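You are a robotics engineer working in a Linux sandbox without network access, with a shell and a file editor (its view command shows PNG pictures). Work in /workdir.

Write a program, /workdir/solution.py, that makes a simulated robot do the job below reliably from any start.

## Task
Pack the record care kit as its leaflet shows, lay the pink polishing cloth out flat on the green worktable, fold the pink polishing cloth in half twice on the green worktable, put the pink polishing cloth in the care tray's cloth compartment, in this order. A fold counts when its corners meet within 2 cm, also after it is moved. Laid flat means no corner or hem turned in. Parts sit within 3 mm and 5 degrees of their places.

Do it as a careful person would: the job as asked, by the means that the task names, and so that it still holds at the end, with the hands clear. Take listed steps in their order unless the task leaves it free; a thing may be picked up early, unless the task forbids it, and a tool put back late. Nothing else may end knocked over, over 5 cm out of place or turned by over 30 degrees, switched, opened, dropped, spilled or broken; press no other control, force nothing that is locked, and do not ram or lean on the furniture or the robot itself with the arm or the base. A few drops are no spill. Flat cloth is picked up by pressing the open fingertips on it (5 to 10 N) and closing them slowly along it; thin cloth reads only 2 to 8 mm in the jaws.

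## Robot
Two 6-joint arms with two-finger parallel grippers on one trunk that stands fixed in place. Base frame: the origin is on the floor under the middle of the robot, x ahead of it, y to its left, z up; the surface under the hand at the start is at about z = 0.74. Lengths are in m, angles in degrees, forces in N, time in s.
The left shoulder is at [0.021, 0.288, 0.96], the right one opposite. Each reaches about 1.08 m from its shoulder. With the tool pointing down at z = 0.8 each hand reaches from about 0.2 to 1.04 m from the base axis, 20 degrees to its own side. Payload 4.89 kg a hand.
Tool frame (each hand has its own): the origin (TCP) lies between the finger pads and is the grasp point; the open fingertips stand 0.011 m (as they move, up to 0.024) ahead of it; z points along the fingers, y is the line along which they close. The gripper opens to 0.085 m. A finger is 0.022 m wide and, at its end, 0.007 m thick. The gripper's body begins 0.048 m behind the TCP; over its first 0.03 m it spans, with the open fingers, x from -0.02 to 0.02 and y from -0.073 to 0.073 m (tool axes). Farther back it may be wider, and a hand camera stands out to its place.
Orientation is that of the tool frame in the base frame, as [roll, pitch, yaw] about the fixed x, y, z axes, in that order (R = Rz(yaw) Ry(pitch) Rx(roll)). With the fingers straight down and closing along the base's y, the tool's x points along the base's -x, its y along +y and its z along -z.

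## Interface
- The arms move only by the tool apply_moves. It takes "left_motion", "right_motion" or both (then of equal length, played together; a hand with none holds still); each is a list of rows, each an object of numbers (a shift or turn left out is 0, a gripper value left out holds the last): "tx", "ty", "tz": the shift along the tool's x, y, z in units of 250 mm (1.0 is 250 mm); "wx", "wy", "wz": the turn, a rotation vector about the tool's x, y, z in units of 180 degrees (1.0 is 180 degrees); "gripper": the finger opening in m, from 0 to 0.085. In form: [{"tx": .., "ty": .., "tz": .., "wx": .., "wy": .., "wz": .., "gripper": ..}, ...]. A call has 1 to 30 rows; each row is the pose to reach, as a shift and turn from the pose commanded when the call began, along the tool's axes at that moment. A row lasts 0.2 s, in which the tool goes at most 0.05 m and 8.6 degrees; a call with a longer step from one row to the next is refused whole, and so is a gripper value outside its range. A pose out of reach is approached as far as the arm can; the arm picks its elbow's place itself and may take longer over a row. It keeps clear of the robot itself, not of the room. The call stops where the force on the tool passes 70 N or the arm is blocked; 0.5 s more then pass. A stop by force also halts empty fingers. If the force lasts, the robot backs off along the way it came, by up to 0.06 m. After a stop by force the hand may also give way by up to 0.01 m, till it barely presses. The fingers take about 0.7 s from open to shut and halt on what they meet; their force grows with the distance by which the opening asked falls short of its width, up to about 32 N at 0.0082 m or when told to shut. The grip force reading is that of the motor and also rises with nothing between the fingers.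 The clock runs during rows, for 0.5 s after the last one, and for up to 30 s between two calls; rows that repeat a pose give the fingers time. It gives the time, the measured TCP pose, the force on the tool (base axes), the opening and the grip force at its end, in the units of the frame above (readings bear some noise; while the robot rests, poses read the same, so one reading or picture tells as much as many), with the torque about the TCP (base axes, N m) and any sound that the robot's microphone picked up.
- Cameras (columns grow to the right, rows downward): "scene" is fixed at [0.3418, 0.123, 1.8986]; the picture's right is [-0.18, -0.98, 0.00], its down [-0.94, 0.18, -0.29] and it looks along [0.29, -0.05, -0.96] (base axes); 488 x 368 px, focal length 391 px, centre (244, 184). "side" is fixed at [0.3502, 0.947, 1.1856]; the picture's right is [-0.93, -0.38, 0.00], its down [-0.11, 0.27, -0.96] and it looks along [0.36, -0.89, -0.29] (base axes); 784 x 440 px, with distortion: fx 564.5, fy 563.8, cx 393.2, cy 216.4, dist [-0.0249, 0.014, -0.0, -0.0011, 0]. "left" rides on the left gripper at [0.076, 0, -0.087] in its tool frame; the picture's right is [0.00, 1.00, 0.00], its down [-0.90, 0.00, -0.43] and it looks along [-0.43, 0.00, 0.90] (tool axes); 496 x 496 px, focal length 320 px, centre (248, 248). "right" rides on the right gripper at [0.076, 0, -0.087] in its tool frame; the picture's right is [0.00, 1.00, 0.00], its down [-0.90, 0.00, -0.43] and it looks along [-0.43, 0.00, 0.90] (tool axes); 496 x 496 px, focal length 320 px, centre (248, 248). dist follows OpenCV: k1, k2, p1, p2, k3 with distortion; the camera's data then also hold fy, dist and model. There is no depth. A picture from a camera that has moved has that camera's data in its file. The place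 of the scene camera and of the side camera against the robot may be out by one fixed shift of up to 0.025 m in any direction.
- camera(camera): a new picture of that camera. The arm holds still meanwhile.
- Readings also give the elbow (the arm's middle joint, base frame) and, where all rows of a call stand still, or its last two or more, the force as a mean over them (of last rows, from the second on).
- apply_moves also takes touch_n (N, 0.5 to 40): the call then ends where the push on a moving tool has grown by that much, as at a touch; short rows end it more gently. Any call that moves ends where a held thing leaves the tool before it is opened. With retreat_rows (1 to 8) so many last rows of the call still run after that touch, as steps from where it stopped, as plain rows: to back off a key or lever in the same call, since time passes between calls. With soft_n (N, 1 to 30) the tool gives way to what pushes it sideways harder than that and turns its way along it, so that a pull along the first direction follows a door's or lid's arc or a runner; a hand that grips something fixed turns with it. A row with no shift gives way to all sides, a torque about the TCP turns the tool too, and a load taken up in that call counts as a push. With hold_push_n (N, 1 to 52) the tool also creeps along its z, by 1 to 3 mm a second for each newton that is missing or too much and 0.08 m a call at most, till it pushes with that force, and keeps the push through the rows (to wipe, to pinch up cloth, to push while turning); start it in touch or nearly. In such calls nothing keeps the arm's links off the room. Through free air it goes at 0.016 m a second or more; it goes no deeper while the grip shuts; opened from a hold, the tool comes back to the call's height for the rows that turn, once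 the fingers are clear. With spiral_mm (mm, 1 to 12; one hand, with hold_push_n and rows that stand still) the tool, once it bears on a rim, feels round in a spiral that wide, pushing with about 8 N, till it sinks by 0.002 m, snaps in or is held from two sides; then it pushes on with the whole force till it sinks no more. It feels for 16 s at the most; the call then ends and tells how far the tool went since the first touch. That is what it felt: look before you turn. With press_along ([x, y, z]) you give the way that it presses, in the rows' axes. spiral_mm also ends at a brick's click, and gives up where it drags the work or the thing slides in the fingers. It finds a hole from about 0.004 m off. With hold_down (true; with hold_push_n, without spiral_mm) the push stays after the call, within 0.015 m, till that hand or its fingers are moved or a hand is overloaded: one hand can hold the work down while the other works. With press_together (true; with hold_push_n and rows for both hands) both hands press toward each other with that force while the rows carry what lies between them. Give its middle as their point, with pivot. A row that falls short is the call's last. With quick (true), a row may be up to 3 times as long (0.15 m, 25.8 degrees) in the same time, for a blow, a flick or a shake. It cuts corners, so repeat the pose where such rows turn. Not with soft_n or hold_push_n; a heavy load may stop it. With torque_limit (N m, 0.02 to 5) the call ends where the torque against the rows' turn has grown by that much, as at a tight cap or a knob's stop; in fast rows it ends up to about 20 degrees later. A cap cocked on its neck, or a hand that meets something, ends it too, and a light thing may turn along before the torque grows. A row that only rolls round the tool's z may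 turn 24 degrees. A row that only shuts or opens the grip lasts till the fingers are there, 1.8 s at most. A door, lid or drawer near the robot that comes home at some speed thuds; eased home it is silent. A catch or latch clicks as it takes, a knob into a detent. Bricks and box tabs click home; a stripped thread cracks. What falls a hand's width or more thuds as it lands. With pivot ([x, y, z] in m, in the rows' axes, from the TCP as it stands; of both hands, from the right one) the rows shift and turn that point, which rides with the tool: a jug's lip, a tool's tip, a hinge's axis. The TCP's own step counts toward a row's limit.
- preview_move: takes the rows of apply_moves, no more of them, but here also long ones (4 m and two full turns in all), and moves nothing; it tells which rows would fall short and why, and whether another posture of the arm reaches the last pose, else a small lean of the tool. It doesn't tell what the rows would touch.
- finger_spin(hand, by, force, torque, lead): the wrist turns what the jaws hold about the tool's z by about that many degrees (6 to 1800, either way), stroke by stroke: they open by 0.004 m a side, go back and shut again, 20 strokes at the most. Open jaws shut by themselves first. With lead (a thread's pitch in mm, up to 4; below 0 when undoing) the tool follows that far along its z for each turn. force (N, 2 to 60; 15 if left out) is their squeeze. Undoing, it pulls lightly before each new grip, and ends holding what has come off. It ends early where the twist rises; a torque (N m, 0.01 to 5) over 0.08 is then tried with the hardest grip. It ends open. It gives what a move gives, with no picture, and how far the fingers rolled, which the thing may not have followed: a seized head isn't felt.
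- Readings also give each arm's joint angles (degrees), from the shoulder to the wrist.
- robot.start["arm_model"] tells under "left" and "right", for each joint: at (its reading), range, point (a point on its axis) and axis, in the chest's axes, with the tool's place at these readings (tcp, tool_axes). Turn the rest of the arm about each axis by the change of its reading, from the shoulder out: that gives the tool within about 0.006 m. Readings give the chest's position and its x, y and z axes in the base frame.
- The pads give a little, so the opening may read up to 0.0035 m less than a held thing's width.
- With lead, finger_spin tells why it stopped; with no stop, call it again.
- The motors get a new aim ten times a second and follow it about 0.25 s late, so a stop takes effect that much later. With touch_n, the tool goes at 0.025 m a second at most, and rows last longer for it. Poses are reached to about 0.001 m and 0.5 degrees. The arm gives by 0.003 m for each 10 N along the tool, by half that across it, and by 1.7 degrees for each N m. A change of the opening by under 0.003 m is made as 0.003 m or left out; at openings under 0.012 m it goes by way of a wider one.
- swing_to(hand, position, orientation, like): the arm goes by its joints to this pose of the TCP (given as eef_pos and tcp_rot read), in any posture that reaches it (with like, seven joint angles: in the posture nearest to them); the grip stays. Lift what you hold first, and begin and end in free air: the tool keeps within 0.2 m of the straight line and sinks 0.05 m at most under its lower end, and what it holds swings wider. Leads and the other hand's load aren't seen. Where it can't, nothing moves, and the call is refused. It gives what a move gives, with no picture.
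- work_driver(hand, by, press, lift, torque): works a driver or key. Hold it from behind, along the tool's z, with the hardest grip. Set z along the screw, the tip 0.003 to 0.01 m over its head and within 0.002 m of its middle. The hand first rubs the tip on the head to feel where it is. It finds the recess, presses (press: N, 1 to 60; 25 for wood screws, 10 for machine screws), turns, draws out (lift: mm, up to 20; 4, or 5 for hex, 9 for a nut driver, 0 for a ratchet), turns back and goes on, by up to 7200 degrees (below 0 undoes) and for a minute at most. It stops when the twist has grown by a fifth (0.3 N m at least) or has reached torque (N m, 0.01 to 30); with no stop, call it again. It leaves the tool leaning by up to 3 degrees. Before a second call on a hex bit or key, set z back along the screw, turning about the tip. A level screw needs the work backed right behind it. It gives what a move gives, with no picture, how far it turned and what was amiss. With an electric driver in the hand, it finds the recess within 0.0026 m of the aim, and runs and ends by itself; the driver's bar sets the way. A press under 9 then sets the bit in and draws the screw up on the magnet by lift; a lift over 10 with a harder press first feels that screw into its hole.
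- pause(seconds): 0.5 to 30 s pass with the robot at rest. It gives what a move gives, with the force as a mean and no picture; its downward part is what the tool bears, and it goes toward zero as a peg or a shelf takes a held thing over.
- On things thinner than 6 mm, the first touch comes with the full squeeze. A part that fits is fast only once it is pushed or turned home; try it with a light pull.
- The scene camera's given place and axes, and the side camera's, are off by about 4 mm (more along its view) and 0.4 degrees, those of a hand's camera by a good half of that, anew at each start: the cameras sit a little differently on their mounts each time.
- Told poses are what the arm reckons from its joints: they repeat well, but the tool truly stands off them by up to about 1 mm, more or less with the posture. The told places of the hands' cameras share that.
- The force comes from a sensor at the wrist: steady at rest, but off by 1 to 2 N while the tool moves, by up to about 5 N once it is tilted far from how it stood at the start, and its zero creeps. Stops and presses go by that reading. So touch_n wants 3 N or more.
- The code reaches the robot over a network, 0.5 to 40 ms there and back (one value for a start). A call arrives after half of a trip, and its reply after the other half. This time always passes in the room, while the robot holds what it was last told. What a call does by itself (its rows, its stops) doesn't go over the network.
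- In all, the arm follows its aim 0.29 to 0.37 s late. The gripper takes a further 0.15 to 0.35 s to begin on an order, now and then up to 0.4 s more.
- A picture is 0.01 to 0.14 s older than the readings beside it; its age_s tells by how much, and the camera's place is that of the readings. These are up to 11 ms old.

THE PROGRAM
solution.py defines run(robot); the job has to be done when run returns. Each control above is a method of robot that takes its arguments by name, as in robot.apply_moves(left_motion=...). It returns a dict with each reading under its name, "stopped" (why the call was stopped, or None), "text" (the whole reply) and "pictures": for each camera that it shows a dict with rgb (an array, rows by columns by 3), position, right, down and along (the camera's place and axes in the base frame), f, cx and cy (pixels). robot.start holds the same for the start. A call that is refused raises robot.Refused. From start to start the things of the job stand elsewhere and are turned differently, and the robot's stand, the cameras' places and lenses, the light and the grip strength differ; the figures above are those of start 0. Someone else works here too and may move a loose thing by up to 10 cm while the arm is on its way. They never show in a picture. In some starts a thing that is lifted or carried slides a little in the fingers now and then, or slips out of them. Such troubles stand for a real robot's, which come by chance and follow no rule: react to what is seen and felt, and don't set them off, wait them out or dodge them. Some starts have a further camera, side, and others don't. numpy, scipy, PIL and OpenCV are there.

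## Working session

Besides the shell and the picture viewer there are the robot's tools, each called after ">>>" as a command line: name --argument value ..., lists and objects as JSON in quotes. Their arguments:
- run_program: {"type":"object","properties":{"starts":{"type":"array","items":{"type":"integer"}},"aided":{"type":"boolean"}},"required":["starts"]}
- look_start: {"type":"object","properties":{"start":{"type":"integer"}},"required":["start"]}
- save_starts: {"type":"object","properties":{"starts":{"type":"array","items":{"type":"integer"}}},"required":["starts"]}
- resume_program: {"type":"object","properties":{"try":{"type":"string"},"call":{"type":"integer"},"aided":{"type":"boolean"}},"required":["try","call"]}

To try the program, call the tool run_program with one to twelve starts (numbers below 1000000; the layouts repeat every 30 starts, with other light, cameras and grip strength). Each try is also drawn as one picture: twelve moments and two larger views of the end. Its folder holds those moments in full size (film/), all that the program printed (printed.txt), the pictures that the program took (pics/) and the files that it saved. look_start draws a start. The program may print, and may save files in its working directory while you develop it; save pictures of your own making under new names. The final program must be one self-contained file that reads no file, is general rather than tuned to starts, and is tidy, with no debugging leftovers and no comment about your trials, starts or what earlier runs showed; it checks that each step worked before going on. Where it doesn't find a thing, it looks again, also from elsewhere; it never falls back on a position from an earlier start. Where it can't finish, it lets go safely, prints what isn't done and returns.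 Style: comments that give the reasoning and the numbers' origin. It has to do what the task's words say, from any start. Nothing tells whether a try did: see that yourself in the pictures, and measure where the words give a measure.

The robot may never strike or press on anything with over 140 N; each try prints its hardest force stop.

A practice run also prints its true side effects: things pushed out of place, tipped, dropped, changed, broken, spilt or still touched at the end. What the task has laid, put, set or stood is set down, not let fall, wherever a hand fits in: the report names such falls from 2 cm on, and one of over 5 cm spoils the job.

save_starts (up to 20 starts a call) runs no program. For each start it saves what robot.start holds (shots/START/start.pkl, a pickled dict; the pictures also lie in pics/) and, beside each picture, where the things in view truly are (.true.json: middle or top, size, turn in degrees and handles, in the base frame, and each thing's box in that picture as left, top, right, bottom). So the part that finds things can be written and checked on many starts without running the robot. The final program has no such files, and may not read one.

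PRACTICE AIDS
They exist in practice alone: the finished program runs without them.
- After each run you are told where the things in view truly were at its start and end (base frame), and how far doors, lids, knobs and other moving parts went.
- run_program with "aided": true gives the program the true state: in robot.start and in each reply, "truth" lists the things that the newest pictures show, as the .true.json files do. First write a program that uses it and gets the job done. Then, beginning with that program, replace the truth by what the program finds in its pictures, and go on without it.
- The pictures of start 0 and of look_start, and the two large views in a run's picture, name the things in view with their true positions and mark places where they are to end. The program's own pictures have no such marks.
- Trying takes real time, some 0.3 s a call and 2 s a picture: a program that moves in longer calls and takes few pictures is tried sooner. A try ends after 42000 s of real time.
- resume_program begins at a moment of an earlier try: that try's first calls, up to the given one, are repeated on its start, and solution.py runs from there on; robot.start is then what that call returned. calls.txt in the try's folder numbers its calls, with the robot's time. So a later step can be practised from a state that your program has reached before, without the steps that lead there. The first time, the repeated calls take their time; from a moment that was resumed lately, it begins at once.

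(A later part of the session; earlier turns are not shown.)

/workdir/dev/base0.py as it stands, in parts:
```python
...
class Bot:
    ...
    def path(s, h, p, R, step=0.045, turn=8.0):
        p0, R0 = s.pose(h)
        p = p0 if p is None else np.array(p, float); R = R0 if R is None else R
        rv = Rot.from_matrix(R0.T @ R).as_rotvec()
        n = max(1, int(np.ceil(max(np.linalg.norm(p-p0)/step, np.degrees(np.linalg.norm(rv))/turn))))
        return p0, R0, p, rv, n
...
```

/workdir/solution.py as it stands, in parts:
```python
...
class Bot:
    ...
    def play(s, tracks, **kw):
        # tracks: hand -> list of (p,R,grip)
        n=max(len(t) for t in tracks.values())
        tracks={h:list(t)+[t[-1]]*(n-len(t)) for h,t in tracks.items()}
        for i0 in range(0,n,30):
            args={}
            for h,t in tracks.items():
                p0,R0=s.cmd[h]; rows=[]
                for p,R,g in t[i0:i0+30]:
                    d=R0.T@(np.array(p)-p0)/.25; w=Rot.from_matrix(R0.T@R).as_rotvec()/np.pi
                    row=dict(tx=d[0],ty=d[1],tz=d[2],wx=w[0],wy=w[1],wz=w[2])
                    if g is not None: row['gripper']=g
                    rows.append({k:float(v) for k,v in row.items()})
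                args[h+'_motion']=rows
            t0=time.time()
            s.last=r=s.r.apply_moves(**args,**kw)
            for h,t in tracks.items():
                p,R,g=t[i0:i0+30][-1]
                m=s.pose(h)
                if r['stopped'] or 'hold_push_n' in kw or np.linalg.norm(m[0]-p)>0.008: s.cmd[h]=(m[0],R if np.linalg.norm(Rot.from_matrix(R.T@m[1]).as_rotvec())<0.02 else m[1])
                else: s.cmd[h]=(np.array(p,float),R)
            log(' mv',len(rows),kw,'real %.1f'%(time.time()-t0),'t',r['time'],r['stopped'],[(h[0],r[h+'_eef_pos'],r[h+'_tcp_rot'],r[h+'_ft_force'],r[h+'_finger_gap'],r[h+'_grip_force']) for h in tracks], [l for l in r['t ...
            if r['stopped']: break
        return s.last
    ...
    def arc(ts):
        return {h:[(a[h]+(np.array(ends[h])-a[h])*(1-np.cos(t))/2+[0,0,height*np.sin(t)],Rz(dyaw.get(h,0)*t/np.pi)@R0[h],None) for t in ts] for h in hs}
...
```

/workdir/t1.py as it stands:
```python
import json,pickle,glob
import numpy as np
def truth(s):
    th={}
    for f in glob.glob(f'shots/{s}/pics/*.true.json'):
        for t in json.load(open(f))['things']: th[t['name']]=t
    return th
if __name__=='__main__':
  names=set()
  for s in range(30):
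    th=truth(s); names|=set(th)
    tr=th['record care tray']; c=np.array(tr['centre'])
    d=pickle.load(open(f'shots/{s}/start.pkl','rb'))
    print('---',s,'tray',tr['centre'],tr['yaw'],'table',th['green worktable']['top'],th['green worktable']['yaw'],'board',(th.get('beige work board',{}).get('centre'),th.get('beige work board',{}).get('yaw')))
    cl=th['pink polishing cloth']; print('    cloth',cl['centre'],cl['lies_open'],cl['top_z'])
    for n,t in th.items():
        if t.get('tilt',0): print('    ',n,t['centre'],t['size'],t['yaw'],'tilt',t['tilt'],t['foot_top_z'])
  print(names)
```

```bash
mkdir -p /workdir/src && cd /workdir && cat > src/00_head.py <<'E'
"""Pack the record care kit, lay the polishing cloth flat, fold it twice and stow it.

Lengths are in metres and angles in degrees; poses are 4 x 4 matrices in the base frame.
"""
import itertools

import cv2
import numpy as np
from scipy import ndimage, optimize
from scipy.spatial.transform import Rotation

HANDS = ("left", "right")
UP = np.array([0.0, 0.0, 1.0])


class GiveUp(Exception):
    """A step cannot be finished; the message says what is left undone."""


# ------------------------------------------------------------------------------------------------
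# Geometry
# ------------------------------------------------------------------------------------------------

def unit(vector):
    vector = np.asarray(vector, float)
    return vector / np.maximum(np.linalg.norm(vector, axis=-1, keepdims=True), 1e-12)


def dist(a, b):
    return np.linalg.norm(np.asarray(a) - np.asarray(b), axis=-1)


def wrap(angle, period=360.0):
    return (angle + period / 2) % period - period / 2


def bearing(vector):
    return np.degrees(np.arctan2(vector[1], vector[0]))


def toward(angle):
    """The level unit vector with that bearing, as (x, y)."""
    return np.array([np.cos(np.radians(angle)), np.sin(np.radians(angle))])


def spin(axis, angle):
    return Rotation.from_rotvec(unit(axis) * np.radians(angle)).as_matrix()


def angle_between(a, b):
    return np.degrees(np.arccos(np.clip(unit(a) @ unit(b), -1.0, 1.0)))


def swing(a, b):
    """The smallest rotation that takes direction a to direction b."""
    axis = np.cross(a, b)
    return spin(axis if np.linalg.norm(axis) > 1e-9 else [1, 0, 0], angle_between(a, b))


def pose(position, rotation=np.eye(3)):
    result = np.eye(4)
    result[:3, :3], result[:3, 3] = rotation, position
    return result


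def shifted(frame, shift):
    return pose(frame[:3, 3] + shift, frame[:3, :3])


def at_height(frame, z):
    return pose([*frame[:2, 3], z], frame[:3, :3])


def apply(frame, points):
    return np.asarray(points) @ frame[:3, :3].T + frame[:3, 3]


def inverse(frame):
    return pose(-frame[:3, :3].T @ frame[:3, 3], frame[:3, :3].T)


def nudged(frame, change):
    """The frame shifted by change[:3] and turned about its own origin by the vector change[3:]."""
    return pose(frame[:3, 3] + change[:3], Rotation.from_rotvec(change[3:]).as_matrix() @ frame[:3, :3])


def turn_between(a, b):
    return np.degrees(Rotation.from_matrix(a[:3, :3].T @ b[:3, :3]).magnitude())


E
cat > src/10_arms.py <<'E'
# ------------------------------------------------------------------------------------------------
# Arms
# ------------------------------------------------------------------------------------------------

DOWN = np.diag([-1.0, 1.0, -1.0])   # fingers down, closing along y, camera on the robot's side
WIDE_OPEN = 0.085
WRIST_OFFSET = 0.133                # the wrist lies this far beside the arm's plane (arm_model)
WRIST_RANGE = 168.0                 # the last joint has +-175 degrees


def tool(position, yaw=0.0, lean=(0.0, 0.0)):
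    """Fingers down, turned by yaw; lean is a level vector (degrees long) that the body tips toward."""
    return pose(position, spin([-lean[1], lean[0], 0], np.hypot(*lean)) @ spin(UP, yaw) @ DOWN)


def fingertip(opening):
    """How far the fingertips stand ahead of the TCP: 11 mm open, 24 mm shut, on a 57 mm link's arc."""
    link = 0.05715
    return 0.024 - link * (0.9957 - np.sqrt(1 - ((opening / 2 - 0.0053) / link) ** 2))


class Arms:
    """Moves the hands through base-frame poses. Rows count from the last commanded pose, so that is kept."""

    def __init__(self, robot):
        self.robot = robot
        self.reply = robot.start
        self.axis = {hand: np.array(robot.start["arm_model"][hand]["point"][0][:2]) for hand in HANDS}
        self.aim = {hand: self.pose(hand) for hand in HANDS}

    def pose(self, hand):
        rotation = Rotation.from_euler("xyz", self.reply[hand + "_tcp_rot"], degrees=True)
        return pose(self.reply[hand + "_eef_pos"], rotation.as_matrix())

    def gap(self, hand):
        return self.reply[hand + "_finger_gap"]

    def force(self, hand):
        return np.array(self.reply[hand + "_ft_force"])

    def slack_yaw(self, hand, position):
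        """The yaw at which the wrist's last joint is in the middle of its range there."""
        reach = np.asarray(position)[:2] - self.axis[hand]
        beside = np.degrees(np.arcsin(min(WRIST_OFFSET / np.linalg.norm(reach), 0.9)))
        return bearing(reach) + (beside if hand == "left" else -beside)

    def split(self, hand, frame):
        """A tool pose's lean (a rotation vector) and its yaw, unwrapped into the wrist's range."""
        lean = swing(UP, -frame[:3, 2])
        middle = self.slack_yaw(hand, frame[:3, 3])
        yaw = bearing(-(lean.T @ frame[:3, 0]))
        return Rotation.from_matrix(lean).as_rotvec(), middle + wrap(yaw - middle)

    def wrist_allows(self, hand, frame):
        return abs(self.split(hand, frame)[1] - self.slack_yaw(hand, frame[:3, 3])) < WRIST_RANGE

    def rows_needed(self, hand, start, goal, step, turn):
        (lean_a, yaw_a), (lean_b, yaw_b) = self.split(hand, start), self.split(hand, goal)
        sweep = np.degrees(dist(lean_a, lean_b)), abs(yaw_b - yaw_a)
        angle = np.hypot(*sweep) + 0.4 * min(sweep)
        return max(1, int(np.ceil(max(dist(start[:3, 3], goal[:3, 3]) / step, angle / turn))))

    def line(self, hand, start, goal, count):
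        """Poses on the straight way to the goal; the yaw goes round the way that the wrist can."""
        (lean_a, yaw_a), (lean_b, yaw_b) = self.split(hand, start), self.split(hand, goal)
        return [pose(start[:3, 3] + s * (goal[:3, 3] - start[:3, 3]),
                     Rotation.from_rotvec(lean_a + s * (lean_b - lean_a)).as_matrix()
                     @ spin(UP, yaw_a + s * (yaw_b - yaw_a)) @ DOWN)
                for s in np.arange(1, count + 1) / count]

    def route(self, goals, step=0.048, turn=8.2):
        """For each hand, poses through its list of goals; both hands reach each goal together."""
        goals = {hand: way if isinstance(way, list) else [way] for hand, way in goals.items()}
        tracks = {hand: [self.aim[hand]] for hand in goals}
        for leg in zip(*goals.values()):
            count = max(self.rows_needed(hand, tracks[hand][-1], goal, step, turn)
                        for hand, goal in zip(goals, leg))
            for hand, goal in zip(goals, leg):
                tracks[hand] += self.line(hand, tracks[hand][-1], goal, count)
        return {hand: track[1:] for hand, track in tracks.items()}

    def rows(self, hand, track, openings=None):
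        rows = []
        for index, frame in enumerate(track):
            change = inverse(self.aim[hand]) @ frame
            values = [*change[:3, 3] / 0.25, *Rotation.from_matrix(change[:3, :3]).as_rotvec() / np.pi]
            rows.append(dict(zip(("tx", "ty", "tz", "wx", "wy", "wz"), map(float, values))))
            if openings is not None and openings[index] is not None:
                rows[-1]["gripper"] = float(np.clip(openings[index], 0.0, WIDE_OPEN))
        return rows

    def play(self, tracks, grip=None, **options):
        """Run the tracks, a pose a row, and tell whether they were run to their end.

        grip gives a hand's opening: one value for all rows, or a list with one for each.
        """
        count = len(next(iter(tracks.values())))
        openings = {hand: value if isinstance(value, list) else [value] * count
                    for hand, value in (grip or {}).items()}
        for first in range(0, count, 30):
            chunk = slice(first, first + 30)
            motions = {hand + "_motion": self.rows(hand, track[chunk], openings.get(hand, [None] * count)[chunk])
                       for hand, track in tracks.items()}
            self.reply = self.robot.apply_moves(**motions, **options)
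            goals = {hand: track[chunk][-1] for hand, track in tracks.items()}
            # A row that falls short ends the call without notice, so the poses are compared.
            arrived = not self.reply["stopped"] and all(
                dist(self.pose(hand)[:3, 3], goal[:3, 3]) < 0.006 and turn_between(self.pose(hand), goal) < 3
                for hand, goal in goals.items())
            for hand, goal in goals.items():
                self.aim[hand] = goal if arrived and "hold_push_n" not in options else self.pose(hand)
            if not arrived:
                return False
        return True

    def move(self, grip=None, step=0.048, turn=8.2, settle=0, options=None, **goals):
        """Straight moves through the given poses (left=..., right=...), then `settle` rows at rest."""
        tracks = {hand: track + track[-1:] * settle for hand, track in self.route(goals, step, turn).items()}
        return self.play(tracks, grip, **(options or {}))

    def travel(self, grip=None, **goals):
        """A brisk move through free air, with a row at rest so that a picture can follow."""
        return self.move(grip, step=0.075, turn=20.0, settle=1, options={"quick": True}, **goals)

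    def set_grip(self, **openings):
        return self.play({hand: [self.aim[hand]] for hand in openings}, openings)

    def can_reach(self, **goals):
        """Whether the hands would get through these poses, by the robot's own preview."""
        tracks = self.route(goals, step=0.25, turn=60.0)
        reply = self.robot.preview_move(**{hand + "_motion": self.rows(hand, track)
                                           for hand, track in tracks.items()})
        return not any("fall short" in key for key in reply)


E
cat > dev/shim.py <<'E'

# ---- development shim (not part of the final program)
import time as _time, pickle as _pickle, os as _os
np.set_printoptions(precision=4, suppress=True, linewidth=220)
_log = open('log.txt', 'w', buffering=1)
def log(*a): print(*a, file=_log)
TRUTH = {}
class Spy:
    """Wraps the robot: logs calls, keeps the truth, saves pictures with their data."""
    def __init__(s, robot):
        s._r = robot; s.Refused = robot.Refused; s.n = 0; s.t0 = _time.time(); s.tag = ''
        s.start = dict(robot.start); s.note(robot.start); s.last = s.start; s.calls = 0
        if 'left_eef_pos' not in s.start:
            s.start.update(robot.pause(seconds=0.5))
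        if 'arm_model' not in s.start:
            s.start['arm_model'] = {'left': {'point': [[0.06, 0.42, 0]]}, 'right': {'point': [[0.06, -0.42, 0]]}}
        s.meta = []
    def note(s, r):
        for t in r.get('truth', []) or []: TRUTH[t['name']] = t
    def camera(s, camera):
        r = s._r.camera(camera=camera); s.note(r); s.calls += 1
        p = r['pictures'][camera]; s.n += 1
        _pickle.dump(dict(pic={k: (cv2.imencode('.png', v)[1] if k == 'rgb' else v) for k, v in p.items()}, camera=camera, truth=r.get('truth'), all=dict(TRUTH), tag=s.tag,
                          last={k: v for k, v in s.last.items() if k not in ('pictures', 'truth', 'text')}), open('v%03d.pkl' % s.n, 'wb'))
        log(' [%d] pic v%03d' % (s.calls, s.n), camera, s.tag)
        return r
    def preview_move(s, **kw):
        r = s._r.preview_move(**kw); s.calls += 1
        if any('fall short' in k for k in r): log(' [%d] preview' % s.calls, r['text'].replace('\n', ' | ')[:300])
        return r
    def __getattr__(s, name):
        f = getattr(s._r, name)
        def call(**kw):
            t0 = _time.time(); r = f(**kw); s.last = r; s.calls += 1
            hs = [h for h in HANDS if h + '_motion' in kw] or HANDS
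            n = len(kw.get(hs[0] + '_motion', []))
            log(' [%d]' % s.calls, name[:5], n, {k: v for k, v in kw.items() if 'motion' not in k} or '', 'real %.0f/%.0f' % (_time.time() - t0, _time.time() - s.t0), 't', r.get('time'), r['stopped'] or '',
                *[(h[0], r[h + '_eef_pos'], r[h + '_tcp_rot'], r[h + '_ft_force'], r[h + '_finger_gap']) for h in hs],
                *[l for l in r['text'].split('\n') if not l.startswith(('time', 'left', 'right', 'chest', 'truth'))])
            return r
        return call
E
cat > dev/s1.py <<'E'
def run(robot):
    r = Spy(robot); a = Arms(r)
    def pic(tag, cam='right'):
        r.tag = tag; p = r.camera(cam)['pictures'][cam]
        log('   cam-in-tool', apply(inverse(a.aim[cam]), p['position']), p['age_s'])
    a.travel(left=tool([0.40, 0.58, 1.05]), right=tool([0.50, -0.38, 1.12], 0, (12, 0))); pic('over0')
    pic('scene', 'scene')
    a.travel(right=tool([0.50, -0.06, 1.12], 0, (12, 0))); pic('over1')
    t = TRUTH['record care tray']; T = pose(t['centre'], spin(UP, t['yaw'])); c = apply(T, [0.085, 0, 0])
    for yaw, z in ((0, 0.93), (120, 0.90), (-110, 0.88)):
        a.travel(right=tool([*(c[:2] + 0.02 * toward(yaw)), z], yaw)); pic('tray%d' % yaw)
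    rng = np.random.default_rng(int(c[0] * 1000))
    names = [n for n in TRUTH if any(k in n for k in ('bottle', 'brush', 'weight', 'scale', 'level', 'adapter', 'box', 'pot'))]
    names.sort(key=lambda n: TRUTH[n]['centre'][1])
    for n in names:
        p = np.array(TRUTH[n]['centre']); yaw = rng.uniform(-60, 60)
        a.travel(right=tool([*(p[:2] + 0.07 * toward(yaw + 90)), 0.89], yaw)); pic(n + '/0')
        near = np.hypot(*(np.array(TRUTH['blue cleaner bottle']['centre'][:2]) - p[:2])) < 0.11
        a.travel(right=tool([*p[:2], 0.875 if near else 0.835], yaw + rng.uniform(-30, 30)), grip={'right': rng.uniform(0.04, 0.07)}); pic(n + '/1')
        a.aim['right'] = a.aim['right']; a.move(right=at_height(a.aim['right'], 0.88), grip={'right': 0.085}) if not near else None
    b = np.array(TRUTH['walnut record brush']['centre'])
    if b[0] > 0.44:
        for y in (-0.15, 0.0, 0.15):
            a.travel(right=[tool([b[0] - 0.03, b[1] + y, 0.93], 0, (-30, 0)), tool([b[0] - 0.06, b[1] + y, 0.88], 0, (-30, 0))]); pic('prof')
E
cat src/00_head.py src/10_arms.py dev/shim.py dev/s1.py > solution.py; python -c "import ast;ast.parse(open('solution.py').read())"
```

```text
(no output)
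```

>>> run_program --starts '[0,8,13,27,12,26]' --aided true

```text
start 0: the program crashed; ended at 2 s after 3 calls; force stops 0; side effects: none; picture: runs/012_start0/film.png
truly, at the start (base frame, m): record care tray middle [0.677, -0.2, 0.761], turned -90.0 degrees; blue cleaner bottle middle [0.448, 0.067, 0.788], turned -36.0 degrees; orange cleaner bottle middle [0.53, -0.385, 0.776], turned -93.0 degrees; yellow stylus brush middle [0.54, -0.08, 0.774], turned -18.0 degrees; silver record weight middle [0.465, -0.03, 0.768], turned -87.0 degrees; black stylus scale middle [0.465, -0.365, 0.76], turned -84.0 degrees; walnut record brush middle [0.462, -0.221, 0.765], turned -85.0 degrees; green bubble level middle [0.448, -0.094, 0.76], turned -167.0 degrees; brass spindle adapter middle [0.53, -0.31, 0.765], turned -88.0 degrees; red stylus box middle [0.521, -0.135, 0.762], turned 92.0 degrees; purple stylus gel pot middle [0.533, -0.232, 0.762], turned -95.0 degrees; pink polishing cloth middle [0.774, 0.306, 0.758], its own corners [[0.811, 0.411, 0.741], [0.788, 0.335, 0.741], [0.833, 0.23, 0.741], [0.701, 0.235, 0.772]], 26% lying open; green worktable top [0.72, -0.18, 0.74], turned -90.0 degrees; care tray's cloth compartment top [0.677, -0.079, 0.755], turned -90.0 degrees; beige work board middle [0.605, -0.2, 0.744], turned -90.0 degrees
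truly, at the end (base frame, m): record care tray middle [0.677, -0.2, 0.761], turned -90.0 degrees; blue cleaner bottle middle [0.448, 0.067, 0.788], turned -36.0 degrees; orange cleaner bottle middle [0.53, -0.385, 0.776], turned -93.0 degrees; yellow stylus brush middle [0.54, -0.08, 0.774], turned -18.0 degrees; silver record weight middle [0.465, -0.03, 0.768], turned -87.0 degrees; black stylus scale middle [0.465, -0.365, 0.76], turned -84.0 degrees; walnut record brush middle [0.462, -0.221, 0.765], turned -85.0 degrees; green bubble level middle [0.448, -0.094, 0.76], turned -167.0 degrees; brass spindle adapter middle [0.53, -0.31, 0.765], turned -88.0 degrees; red stylus box middle [0.521, -0.135, 0.762], turned 92.0 degrees; purple stylus gel pot middle [0.533, -0.232, 0.762], turned -95.0 degrees; pink polishing cloth middle [0.774, 0.306, 0.758], its own corners [[0.811, 0.411, 0.741], [0.788, 0.335, 0.741], [0.833, 0.23, 0.741], [0.701, 0.235, 0.772]], 26% lying open; green worktable top [0.72, -0.18, 0.74], turned -90.0 degrees; care tray's cloth compartment top [0.677, -0.079, 0.755], turned -90.0 degrees; beige work board middle [0.605, -0.2, 0.744], turned -90.0 degrees
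Traceback (most recent call last):
  File "solution.py", line 273, in run
    pic('scene', 'scene')
    ~~~^^^^^^^^^^^^^^^^^^
  File "solution.py", line 271, in pic
    log('   cam-in-tool', apply(inverse(a.aim[cam]), p['position']), p['age_s'])
                                        ~~~~~^^^^^
KeyError: 'scene'

start 8: the program crashed; ended at 2 s after 3 calls; force stops 0; side effects: none; picture: runs/012_start8/film.png
truly, at the start (base frame, m): record care tray middle [0.577, -0.2, 0.761], turned -90.0 degrees; blue cleaner bottle middle [0.428, 0.098, 0.758], turned -180.0 degrees; orange cleaner bottle middle [0.43, -0.385, 0.776], turned -93.0 degrees; yellow stylus brush middle [0.43, -0.082, 0.774], turned -90.0 degrees; silver record weight middle [0.322, -0.013, 0.766], turned 14.0 degrees; black stylus scale middle [0.359, -0.427, 0.758], turned -156.0 degrees; walnut record brush middle [0.365, -0.24, 0.765], turned -94.0 degrees; green bubble level middle [0.32, -0.086, 0.756], turned -101.0 degrees; brass spindle adapter middle [0.43, -0.31, 0.765], turned -88.0 degrees; red stylus box middle [0.42, -0.128, 0.762], turned -131.0 degrees; purple stylus gel pot middle [0.433, -0.232, 0.762], turned -95.0 degrees; pink polishing cloth middle [0.675, 0.321, 0.756], its own corners [[0.704, 0.432, 0.742], [0.715, 0.345, 0.744], [0.736, 0.227, 0.741], [0.58, 0.34, 0.741]], 33% lying open; green worktable top [0.62, -0.18, 0.74], turned -90.0 degrees; care tray's cloth compartment top [0.577, -0.079, 0.755], turned -90.0 degrees; care kit leaflet middle [1.008, 0.258, 0.975], turned -90.0 degrees; box leaflet middle [0.995, -0.63, 0.975], turned -90.0 degrees
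truly, at the end (base frame, m): record care tray middle [0.577, -0.2, 0.761], turned -90.0 degrees; blue cleaner bottle middle [0.428, 0.098, 0.758], turned -180.0 degrees; orange cleaner bottle middle [0.43, -0.385, 0.776], turned -93.0 degrees; yellow stylus brush middle [0.43, -0.082, 0.774], turned -90.0 degrees; silver record weight middle [0.322, -0.013, 0.766], turned 14.0 degrees; black stylus scale middle [0.359, -0.427, 0.758], turned -156.0 degrees; walnut record brush middle [0.365, -0.24, 0.765], turned -94.0 degrees; green bubble level middle [0.32, -0.086, 0.756], turned -101.0 degrees; brass spindle adapter middle [0.43, -0.31, 0.765], turned -88.0 degrees; red stylus box middle [0.42, -0.128, 0.762], turned -131.0 degrees; purple stylus gel pot middle [0.433, -0.232, 0.762], turned -95.0 degrees; pink polishing cloth middle [0.675, 0.321, 0.756], its own corners [[0.704, 0.432, 0.742], [0.715, 0.345, 0.744], [0.736, 0.227, 0.741], [0.58, 0.34, 0.741]], 33% lying open; green worktable top [0.62, -0.18, 0.74], turned -90.0 degrees; care tray's cloth compartment top [0.577, -0.079, 0.755], turned -90.0 degrees; beige work board middle [0.505, -0.2, 0.744], turned -90.0 degrees
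Traceback (most recent call last):
  File "solution.py", line 273, in run
    pic('scene', 'scene')
    ~~~^^^^^^^^^^^^^^^^^^
  File "solution.py", line 271, in pic
    log('   cam-in-tool', apply(inverse(a.aim[cam]), p['position']), p['age_s'])
                                        ~~~~~^^^^^
KeyError: 'scene'

start 13: the program crashed; ended at 2 s after 3 calls; force stops 0; side effects: none; picture: runs/012_start13/film.png
truly, at the start (base frame, m): record care tray middle [0.627, -0.25, 0.761], turned -90.0 degrees; blue cleaner bottle middle [0.515, 0.022, 0.788], turned 137.0 degrees; orange cleaner bottle middle [0.491, -0.442, 0.776], turned -176.0 degrees; yellow stylus brush middle [0.48, -0.132, 0.774], turned -90.0 degrees; silver record weight middle [0.389, -0.107, 0.768], turned 171.0 degrees; black stylus scale middle [0.408, -0.485, 0.756], turned 180.0 degrees; walnut record brush middle [0.415, -0.29, 0.765], turned -94.0 degrees; green bubble level middle [0.392, -0.18, 0.76], turned 19.0 degrees; brass spindle adapter middle [0.48, -0.36, 0.765], turned -88.0 degrees; red stylus box middle [0.493, -0.195, 0.762], turned -111.0 degrees; purple stylus gel pot middle [0.487, -0.292, 0.762], turned 122.0 degrees; pink polishing cloth middle [0.679, 0.285, 0.757], its own corners [[0.685, 0.404, 0.741], [0.703, 0.303, 0.741], [0.764, 0.221, 0.741], [0.58, 0.271, 0.741]], 33% lying open; green worktable top [0.67, -0.23, 0.74], turned -90.0 degrees; care tray's cloth compartment top [0.627, -0.129, 0.755], turned -90.0 degrees; beige work board middle [0.555, -0.25, 0.744], turned -90.0 degrees
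truly, at the end (base frame, m): record care tray middle [0.627, -0.25, 0.761], turned -90.0 degrees; blue cleaner bottle middle [0.515, 0.022, 0.788], turned 137.0 degrees; orange cleaner bottle middle [0.491, -0.442, 0.776], turned -176.0 degrees; yellow stylus brush middle [0.48, -0.132, 0.774], turned -90.0 degrees; silver record weight middle [0.389, -0.107, 0.768], turned 171.0 degrees; black stylus scale middle [0.408, -0.485, 0.756], turned 180.0 degrees; walnut record brush middle [0.415, -0.29, 0.765], turned -94.0 degrees; green bubble level middle [0.392, -0.18, 0.76], turned 19.0 degrees; brass spindle adapter middle [0.48, -0.36, 0.765], turned -88.0 degrees; red stylus box middle [0.493, -0.195, 0.762], turned -111.0 degrees; purple stylus gel pot middle [0.487, -0.292, 0.762], turned 122.0 degrees; pink polishing cloth middle [0.679, 0.285, 0.757], its own corners [[0.685, 0.404, 0.741], [0.703, 0.303, 0.741], [0.764, 0.221, 0.741], [0.58, 0.271, 0.741]], 33% lying open; green worktable top [0.67, -0.23, 0.74], turned -90.0 degrees; care tray's cloth compartment top [0.627, -0.129, 0.755], turned -90.0 degrees; beige work board middle [0.555, -0.25, 0.744], turned -90.0 degrees
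Traceback (most recent call last):
  File "solution.py", line 273, in run
    pic('scene', 'scene')
    ~~~^^^^^^^^^^^^^^^^^^
  File "solution.py", line 271, in pic
    log('   cam-in-tool', apply(inverse(a.aim[cam]), p['position']), p['age_s'])
                                        ~~~~~^^^^^
KeyError: 'scene'

start 27: the program crashed; ended at 3 s after 3 calls; force stops 0; side effects: none; picture: runs/012_start27/film.png
truly, at the start (base frame, m): record care tray middle [0.627, -0.2, 0.761], turned -90.0 degrees; blue cleaner bottle middle [0.431, 0.144, 0.788], turned 63.0 degrees; orange cleaner bottle middle [0.488, -0.399, 0.776], turned 5.0 degrees; yellow stylus brush middle [0.48, -0.082, 0.774], turned -90.0 degrees; silver record weight middle [0.519, 0.099, 0.759], turned 47.0 degrees; black stylus scale middle [0.415, -0.442, 0.756], turned -147.0 degrees; walnut record brush middle [0.415, -0.24, 0.765], turned -94.0 degrees; green bubble level middle [0.373, -0.13, 0.757], turned -163.0 degrees; brass spindle adapter middle [0.48, -0.31, 0.765], turned -88.0 degrees; red stylus box middle [0.48, -0.148, 0.762], turned -85.0 degrees; purple stylus gel pot middle [0.483, -0.232, 0.762], turned -95.0 degrees; pink polishing cloth middle [0.692, 0.347, 0.76], its own corners [[0.701, 0.459, 0.741], [0.699, 0.364, 0.741], [0.774, 0.281, 0.741], [0.594, 0.339, 0.742]], 32% lying open; green worktable top [0.67, -0.18, 0.74], turned -90.0 degrees; care tray's cloth compartment top [0.627, -0.079, 0.755], turned -90.0 degrees; beige work board middle [0.555, -0.2, 0.744], turned -90.0 degrees
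truly, at the end (base frame, m): record care tray middle [0.627, -0.2, 0.761], turned -90.0 degrees; blue cleaner bottle middle [0.431, 0.144, 0.788], turned 63.0 degrees; orange cleaner bottle middle [0.488, -0.399, 0.776], turned 5.0 degrees; yellow stylus brush middle [0.48, -0.082, 0.774], turned -90.0 degrees; silver record weight middle [0.519, 0.099, 0.759], turned 47.0 degrees; black stylus scale middle [0.415, -0.442, 0.756], turned -147.0 degrees; walnut record brush middle [0.415, -0.24, 0.765], turned -94.0 degrees; green bubble level middle [0.373, -0.13, 0.757], turned -163.0 degrees; brass spindle adapter middle [0.48, -0.31, 0.765], turned -88.0 degrees; red stylus box middle [0.48, -0.148, 0.762], turned -85.0 degrees; purple stylus gel pot middle [0.483, -0.232, 0.762], turned -95.0 degrees; pink polishing cloth middle [0.692, 0.347, 0.76], its own corners [[0.701, 0.459, 0.741], [0.699, 0.364, 0.741], [0.774, 0.281, 0.741], [0.594, 0.339, 0.742]], 32% lying open; green worktable top [0.67, -0.18, 0.74], turned -90.0 degrees; care tray's cloth compartment top [0.627, -0.079, 0.755], turned -90.0 degrees; beige work board middle [0.555, -0.2, 0.744], turned -90.0 degrees
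Traceback (most recent call last):
  File "solution.py", line 273, in run
    pic('scene', 'scene')
    ~~~^^^^^^^^^^^^^^^^^^
  File "solution.py", line 271, in pic
    log('   cam-in-tool', apply(inverse(a.aim[cam]), p['position']), p['age_s'])
                                        ~~~~~^^^^^
KeyError: 'scene'

start 12: the program crashed; ended at 2 s after 3 calls; force stops 0; side effects: none; picture: runs/012_start12/film.png
truly, at the start (base frame, m): record care tray middle [0.534, -0.21, 0.761], turned 95.0 degrees; blue cleaner bottle middle [0.466, 0.149, 0.788], turned -174.0 degrees; orange cleaner bottle middle [0.38, -0.335, 0.776], turned -93.0 degrees; yellow stylus brush middle [0.366, -0.007, 0.774], turned -1.0 degrees; silver record weight middle [0.306, 0.046, 0.768], turned -168.0 degrees; black stylus scale middle [0.315, -0.315, 0.76], turned -84.0 degrees; walnut record brush middle [0.315, -0.19, 0.765], turned -94.0 degrees; green bubble level middle [0.289, -0.069, 0.76], turned 53.0 degrees; brass spindle adapter middle [0.38, -0.26, 0.765], turned -88.0 degrees; red stylus box middle [0.38, -0.098, 0.762], turned -85.0 degrees; purple stylus gel pot middle [0.383, -0.182, 0.762], turned -95.0 degrees; pink polishing cloth middle [0.549, 0.414, 0.759], its own corners [[0.546, 0.527, 0.743], [0.581, 0.445, 0.741], [0.633, 0.349, 0.741], [0.474, 0.373, 0.741]], 30% lying open; green worktable top [0.57, -0.13, 0.74], turned -90.0 degrees; care tray's cloth compartment top [0.544, -0.33, 0.755], turned 95.0 degrees; beige work board middle [0.455, -0.15, 0.744], turned -90.0 degrees
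truly, at the end (base frame, m): record care tray middle [0.534, -0.21, 0.761], turned 95.0 degrees; blue cleaner bottle middle [0.466, 0.149, 0.788], turned -174.0 degrees; orange cleaner bottle middle [0.38, -0.335, 0.776], turned -93.0 degrees; yellow stylus brush middle [0.366, -0.007, 0.774], turned -1.0 degrees; silver record weight middle [0.306, 0.046, 0.768], turned -168.0 degrees; black stylus scale middle [0.315, -0.315, 0.76], turned -84.0 degrees; walnut record brush middle [0.315, -0.19, 0.765], turned -94.0 degrees; green bubble level middle [0.289, -0.069, 0.76], turned 53.0 degrees; brass spindle adapter middle [0.38, -0.26, 0.765], turned -88.0 degrees; red stylus box middle [0.38, -0.098, 0.762], turned -85.0 degrees; purple stylus gel pot middle [0.383, -0.182, 0.762], turned -95.0 degrees; pink polishing cloth middle [0.549, 0.414, 0.759], its own corners [[0.546, 0.527, 0.743], [0.581, 0.445, 0.741], [0.633, 0.349, 0.741], [0.474, 0.373, 0.741]], 30% lying open; green worktable top [0.57, -0.13, 0.74], turned -90.0 degrees; care tray's cloth compartment top [0.544, -0.33, 0.755], turned 95.0 degrees; beige work board middle [0.455, -0.15, 0.744], turned -90.0 degrees
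Traceback (most recent call last):
  File "solution.py", line 273, in run
    pic('scene', 'scene')
    ~~~^^^^^^^^^^^^^^^^^^
  File "solution.py", line 271, in pic
    log('   cam-in-tool', apply(inverse(a.aim[cam]), p['position']), p['age_s'])
                                        ~~~~~^^^^^
KeyError: 'scene'

start 26: the program crashed; ended at 2 s after 3 calls; force stops 0; side effects: none; picture: runs/012_start26/film.png
truly, at the start (base frame, m): record care tray middle [0.577, -0.25, 0.761], turned -90.0 degrees; blue cleaner bottle middle [0.481, 0.044, 0.758], turned -3.0 degrees; orange cleaner bottle middle [0.451, -0.449, 0.776], turned 47.0 degrees; yellow stylus brush middle [0.418, -0.138, 0.774], turned 32.0 degrees; silver record weight middle [0.364, 0.038, 0.759], turned 13.0 degrees; black stylus scale middle [0.365, -0.415, 0.76], turned -84.0 degrees; walnut record brush middle [0.365, -0.29, 0.765], turned -94.0 degrees; green bubble level middle [0.319, -0.107, 0.756], turned -114.0 degrees; brass spindle adapter middle [0.433, -0.375, 0.765], turned -59.0 degrees; red stylus box middle [0.43, -0.198, 0.762], turned -85.0 degrees; purple stylus gel pot middle [0.433, -0.282, 0.762], turned -95.0 degrees; pink polishing cloth middle [0.634, 0.338, 0.756], its own corners [[0.616, 0.438, 0.741], [0.641, 0.36, 0.741], [0.727, 0.282, 0.741], [0.554, 0.308, 0.741]], 33% lying open; green worktable top [0.62, -0.23, 0.74], turned -90.0 degrees; care tray's cloth compartment top [0.577, -0.129, 0.755], turned -90.0 degrees; beige work board middle [0.505, -0.25, 0.744], turned -90.0 degrees
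truly, at the end (base frame, m): record care tray middle [0.577, -0.25, 0.761], turned -90.0 degrees; blue cleaner bottle middle [0.481, 0.044, 0.758], turned -3.0 degrees; orange cleaner bottle middle [0.451, -0.449, 0.776], turned 47.0 degrees; yellow stylus brush middle [0.418, -0.138, 0.774], turned 32.0 degrees; silver record weight middle [0.364, 0.038, 0.759], turned 13.0 degrees; black stylus scale middle [0.365, -0.415, 0.76], turned -84.0 degrees; walnut record brush middle [0.365, -0.29, 0.765], turned -94.0 degrees; green bubble level middle [0.319, -0.107, 0.756], turned -114.0 degrees; brass spindle adapter middle [0.433, -0.375, 0.765], turned -59.0 degrees; red stylus box middle [0.43, -0.198, 0.762], turned -85.0 degrees; purple stylus gel pot middle [0.433, -0.282, 0.762], turned -95.0 degrees; pink polishing cloth middle [0.634, 0.338, 0.756], its own corners [[0.616, 0.438, 0.741], [0.641, 0.36, 0.741], [0.727, 0.282, 0.741], [0.554, 0.308, 0.741]], 33% lying open; green worktable top [0.62, -0.23, 0.74], turned -90.0 degrees; care tray's cloth compartment top [0.577, -0.129, 0.755], turned -90.0 degrees; beige work board middle [0.505, -0.25, 0.744], turned -90.0 degrees
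Traceback (most recent call last):
  File "solution.py", line 273, in run
    pic('scene', 'scene')
    ~~~^^^^^^^^^^^^^^^^^^
  File "solution.py", line 271, in pic
    log('   cam-in-tool', apply(inverse(a.aim[cam]), p['position']), p['age_s'])
                                        ~~~~~^^^^^
KeyError: 'scene'
```

```bash
cd /workdir; ls runs; head -c 3000 runs/*12_start0/log.txt; for d in runs/012*; do tail -n 2 $d/log.txt | cut -c1-200; done
```

```text
003_start8
004_start0
005_start0
006_start0
006_start11
006_start18
007_start11
007_start18
008_start18
009_start18
010_start18
011_start18
012_start0
012_start12
012_start13
012_start26
012_start27
012_start8
 [1] apply 8 {'quick': True} real 6/6 t 2.3  ('l', [0.4, 0.5798, 1.0497], [-179.8, 0.1, 180.0], [-0.1, -0.2, 0.2], 0.0853) ('r', [0.4998, -0.3803, 1.1197], [179.9, -11.9, -179.9], [-0.7, -0.1, 0.2], 0.0853)
 [2] pic v001 right over0
   cam-in-tool [ 0.0758  0.0002 -0.0861] 0.134
 [3] pic v002 scene scene
   cam-in-tool [ 0.0758  0.0002 -0.0861] 0.134
 [3] pic v002 scene scene
   cam-in-tool [ 0.0751 -0.0007 -0.0868] 0.032
 [3] pic v002 scene scene
   cam-in-tool [ 0.0758  0.0004 -0.0861] 0.018
 [3] pic v002 scene scene
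   cam-in-tool [ 0.076  -0.0001 -0.0868] 0.033
 [3] pic v002 scene scene
   cam-in-tool [ 0.0753 -0.0003 -0.0869] 0.032
 [3] pic v002 scene scene
   cam-in-tool [ 0.0766  0.     -0.0861] 0.045
 [3] pic v002 scene scene
```

```bash
cd /workdir && cat > dev/mock.py <<'E'
"""Kinematic stand-in for dry runs: python dev/mock.py [start]"""
import sys,os,pickle,runpy,numpy as np
from scipy.spatial.transform import Rotation as Rot
sys.path.insert(0,'/workdir'); os.chdir('/workdir')
from t1 import truth
class Refused(Exception): pass
class Robot:
    Refused=Refused
    def __init__(s,n):
        s.start=pickle.load(open(f'/workdir/shots/{n}/start.pkl','rb')); s.truth=list(truth(n).values()); s.start['truth']=s.truth
        s.p={h:np.array(s.start[h+'_eef_pos']) for h in('left','right')}
        s.R={h:Rot.from_euler('xyz',s.start[h+'_tcp_rot'],degrees=True).as_matrix() for h in s.p}; s.g={h:.085 for h in s.p}; s.t=0
    def reply(s):
        r=dict(stopped=None,text='',time=round(s.t,1))
        for h in s.p:
            r[h+'_eef_pos']=s.p[h].round(4).tolist(); r[h+'_tcp_rot']=Rot.from_matrix(s.R[h]).as_euler('xyz',degrees=True).round(1).tolist()
            r[h+'_ft_force']=[0,0,0.]; r[h+'_torque']=[0,0,0.]; r[h+'_finger_gap']=max(s.g[h],0.0016); r[h+'_grip_force']=0
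        return r
    def apply_moves(s,left_motion=None,right_motion=None,quick=False,**kw):
        if left_motion and right_motion: assert len(left_motion)==len(right_motion)
        for h,rows in(('left',left_motion),('right',right_motion)):
            if not rows: continue
            assert len(rows)<=30
            p0,R0=np.zeros(3),Rot.identity()
            for r in rows:
                p=np.array([r.get(k,0) for k in('tx','ty','tz')])*.25; R=Rot.from_rotvec(np.array([r.get(k,0) for k in('wx','wy','wz')])*np.pi)
                m=3 if quick else 1
                assert np.linalg.norm(p-p0)<=.05*m+1e-9,('step',np.linalg.norm(p-p0)); assert np.degrees((R0.inv()*R).magnitude())<=8.6*m,('turn',np.degrees((R0.inv()*R).magnitude()))
                p0,R0=p,R; s.g[h]=r.get('gripper',s.g[h]); assert 0<=s.g[h]<=.085
            s.p[h]=s.p[h]+s.R[h]@p0; s.R[h]=s.R[h]@R0.as_matrix()
        s.t+=.5+.2*len(left_motion or right_motion)
        return s.reply()
    def preview_move(s,**kw): return dict(text='',stopped=None)
    def pause(s,seconds): s.t+=seconds; return s.reply()
    def camera(s,camera):
        p=dict(s.start['pictures'][camera])
        if camera in s.p:
            R=s.R[camera]; p.update(position=s.p[camera]+R@[.076,0,-.087],right=R[:,1],down=R@[-.903,0,-.43],along=R@[-.43,0,.903])
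        return dict(pictures={camera:p},truth=s.truth,stopped=None,text='')
if __name__=='__main__':
    r=Robot(int(sys.argv[1]) if len(sys.argv)>1 else 0); os.makedirs('/tmp/mock',exist_ok=True); os.chdir('/tmp/mock')
    runpy.run_path('/workdir/solution.py')['run'](r); print('mock ok, sim time',round(r.t))
E
sed -i "s/^        log('   cam-in-tool'.*$//" dev/s1.py; cat src/00_head.py src/10_arms.py dev/shim.py dev/s1.py > solution.py; python dev/mock.py 0; rm -rf runs/012_*
```

```text
mock ok, sim time 45
```

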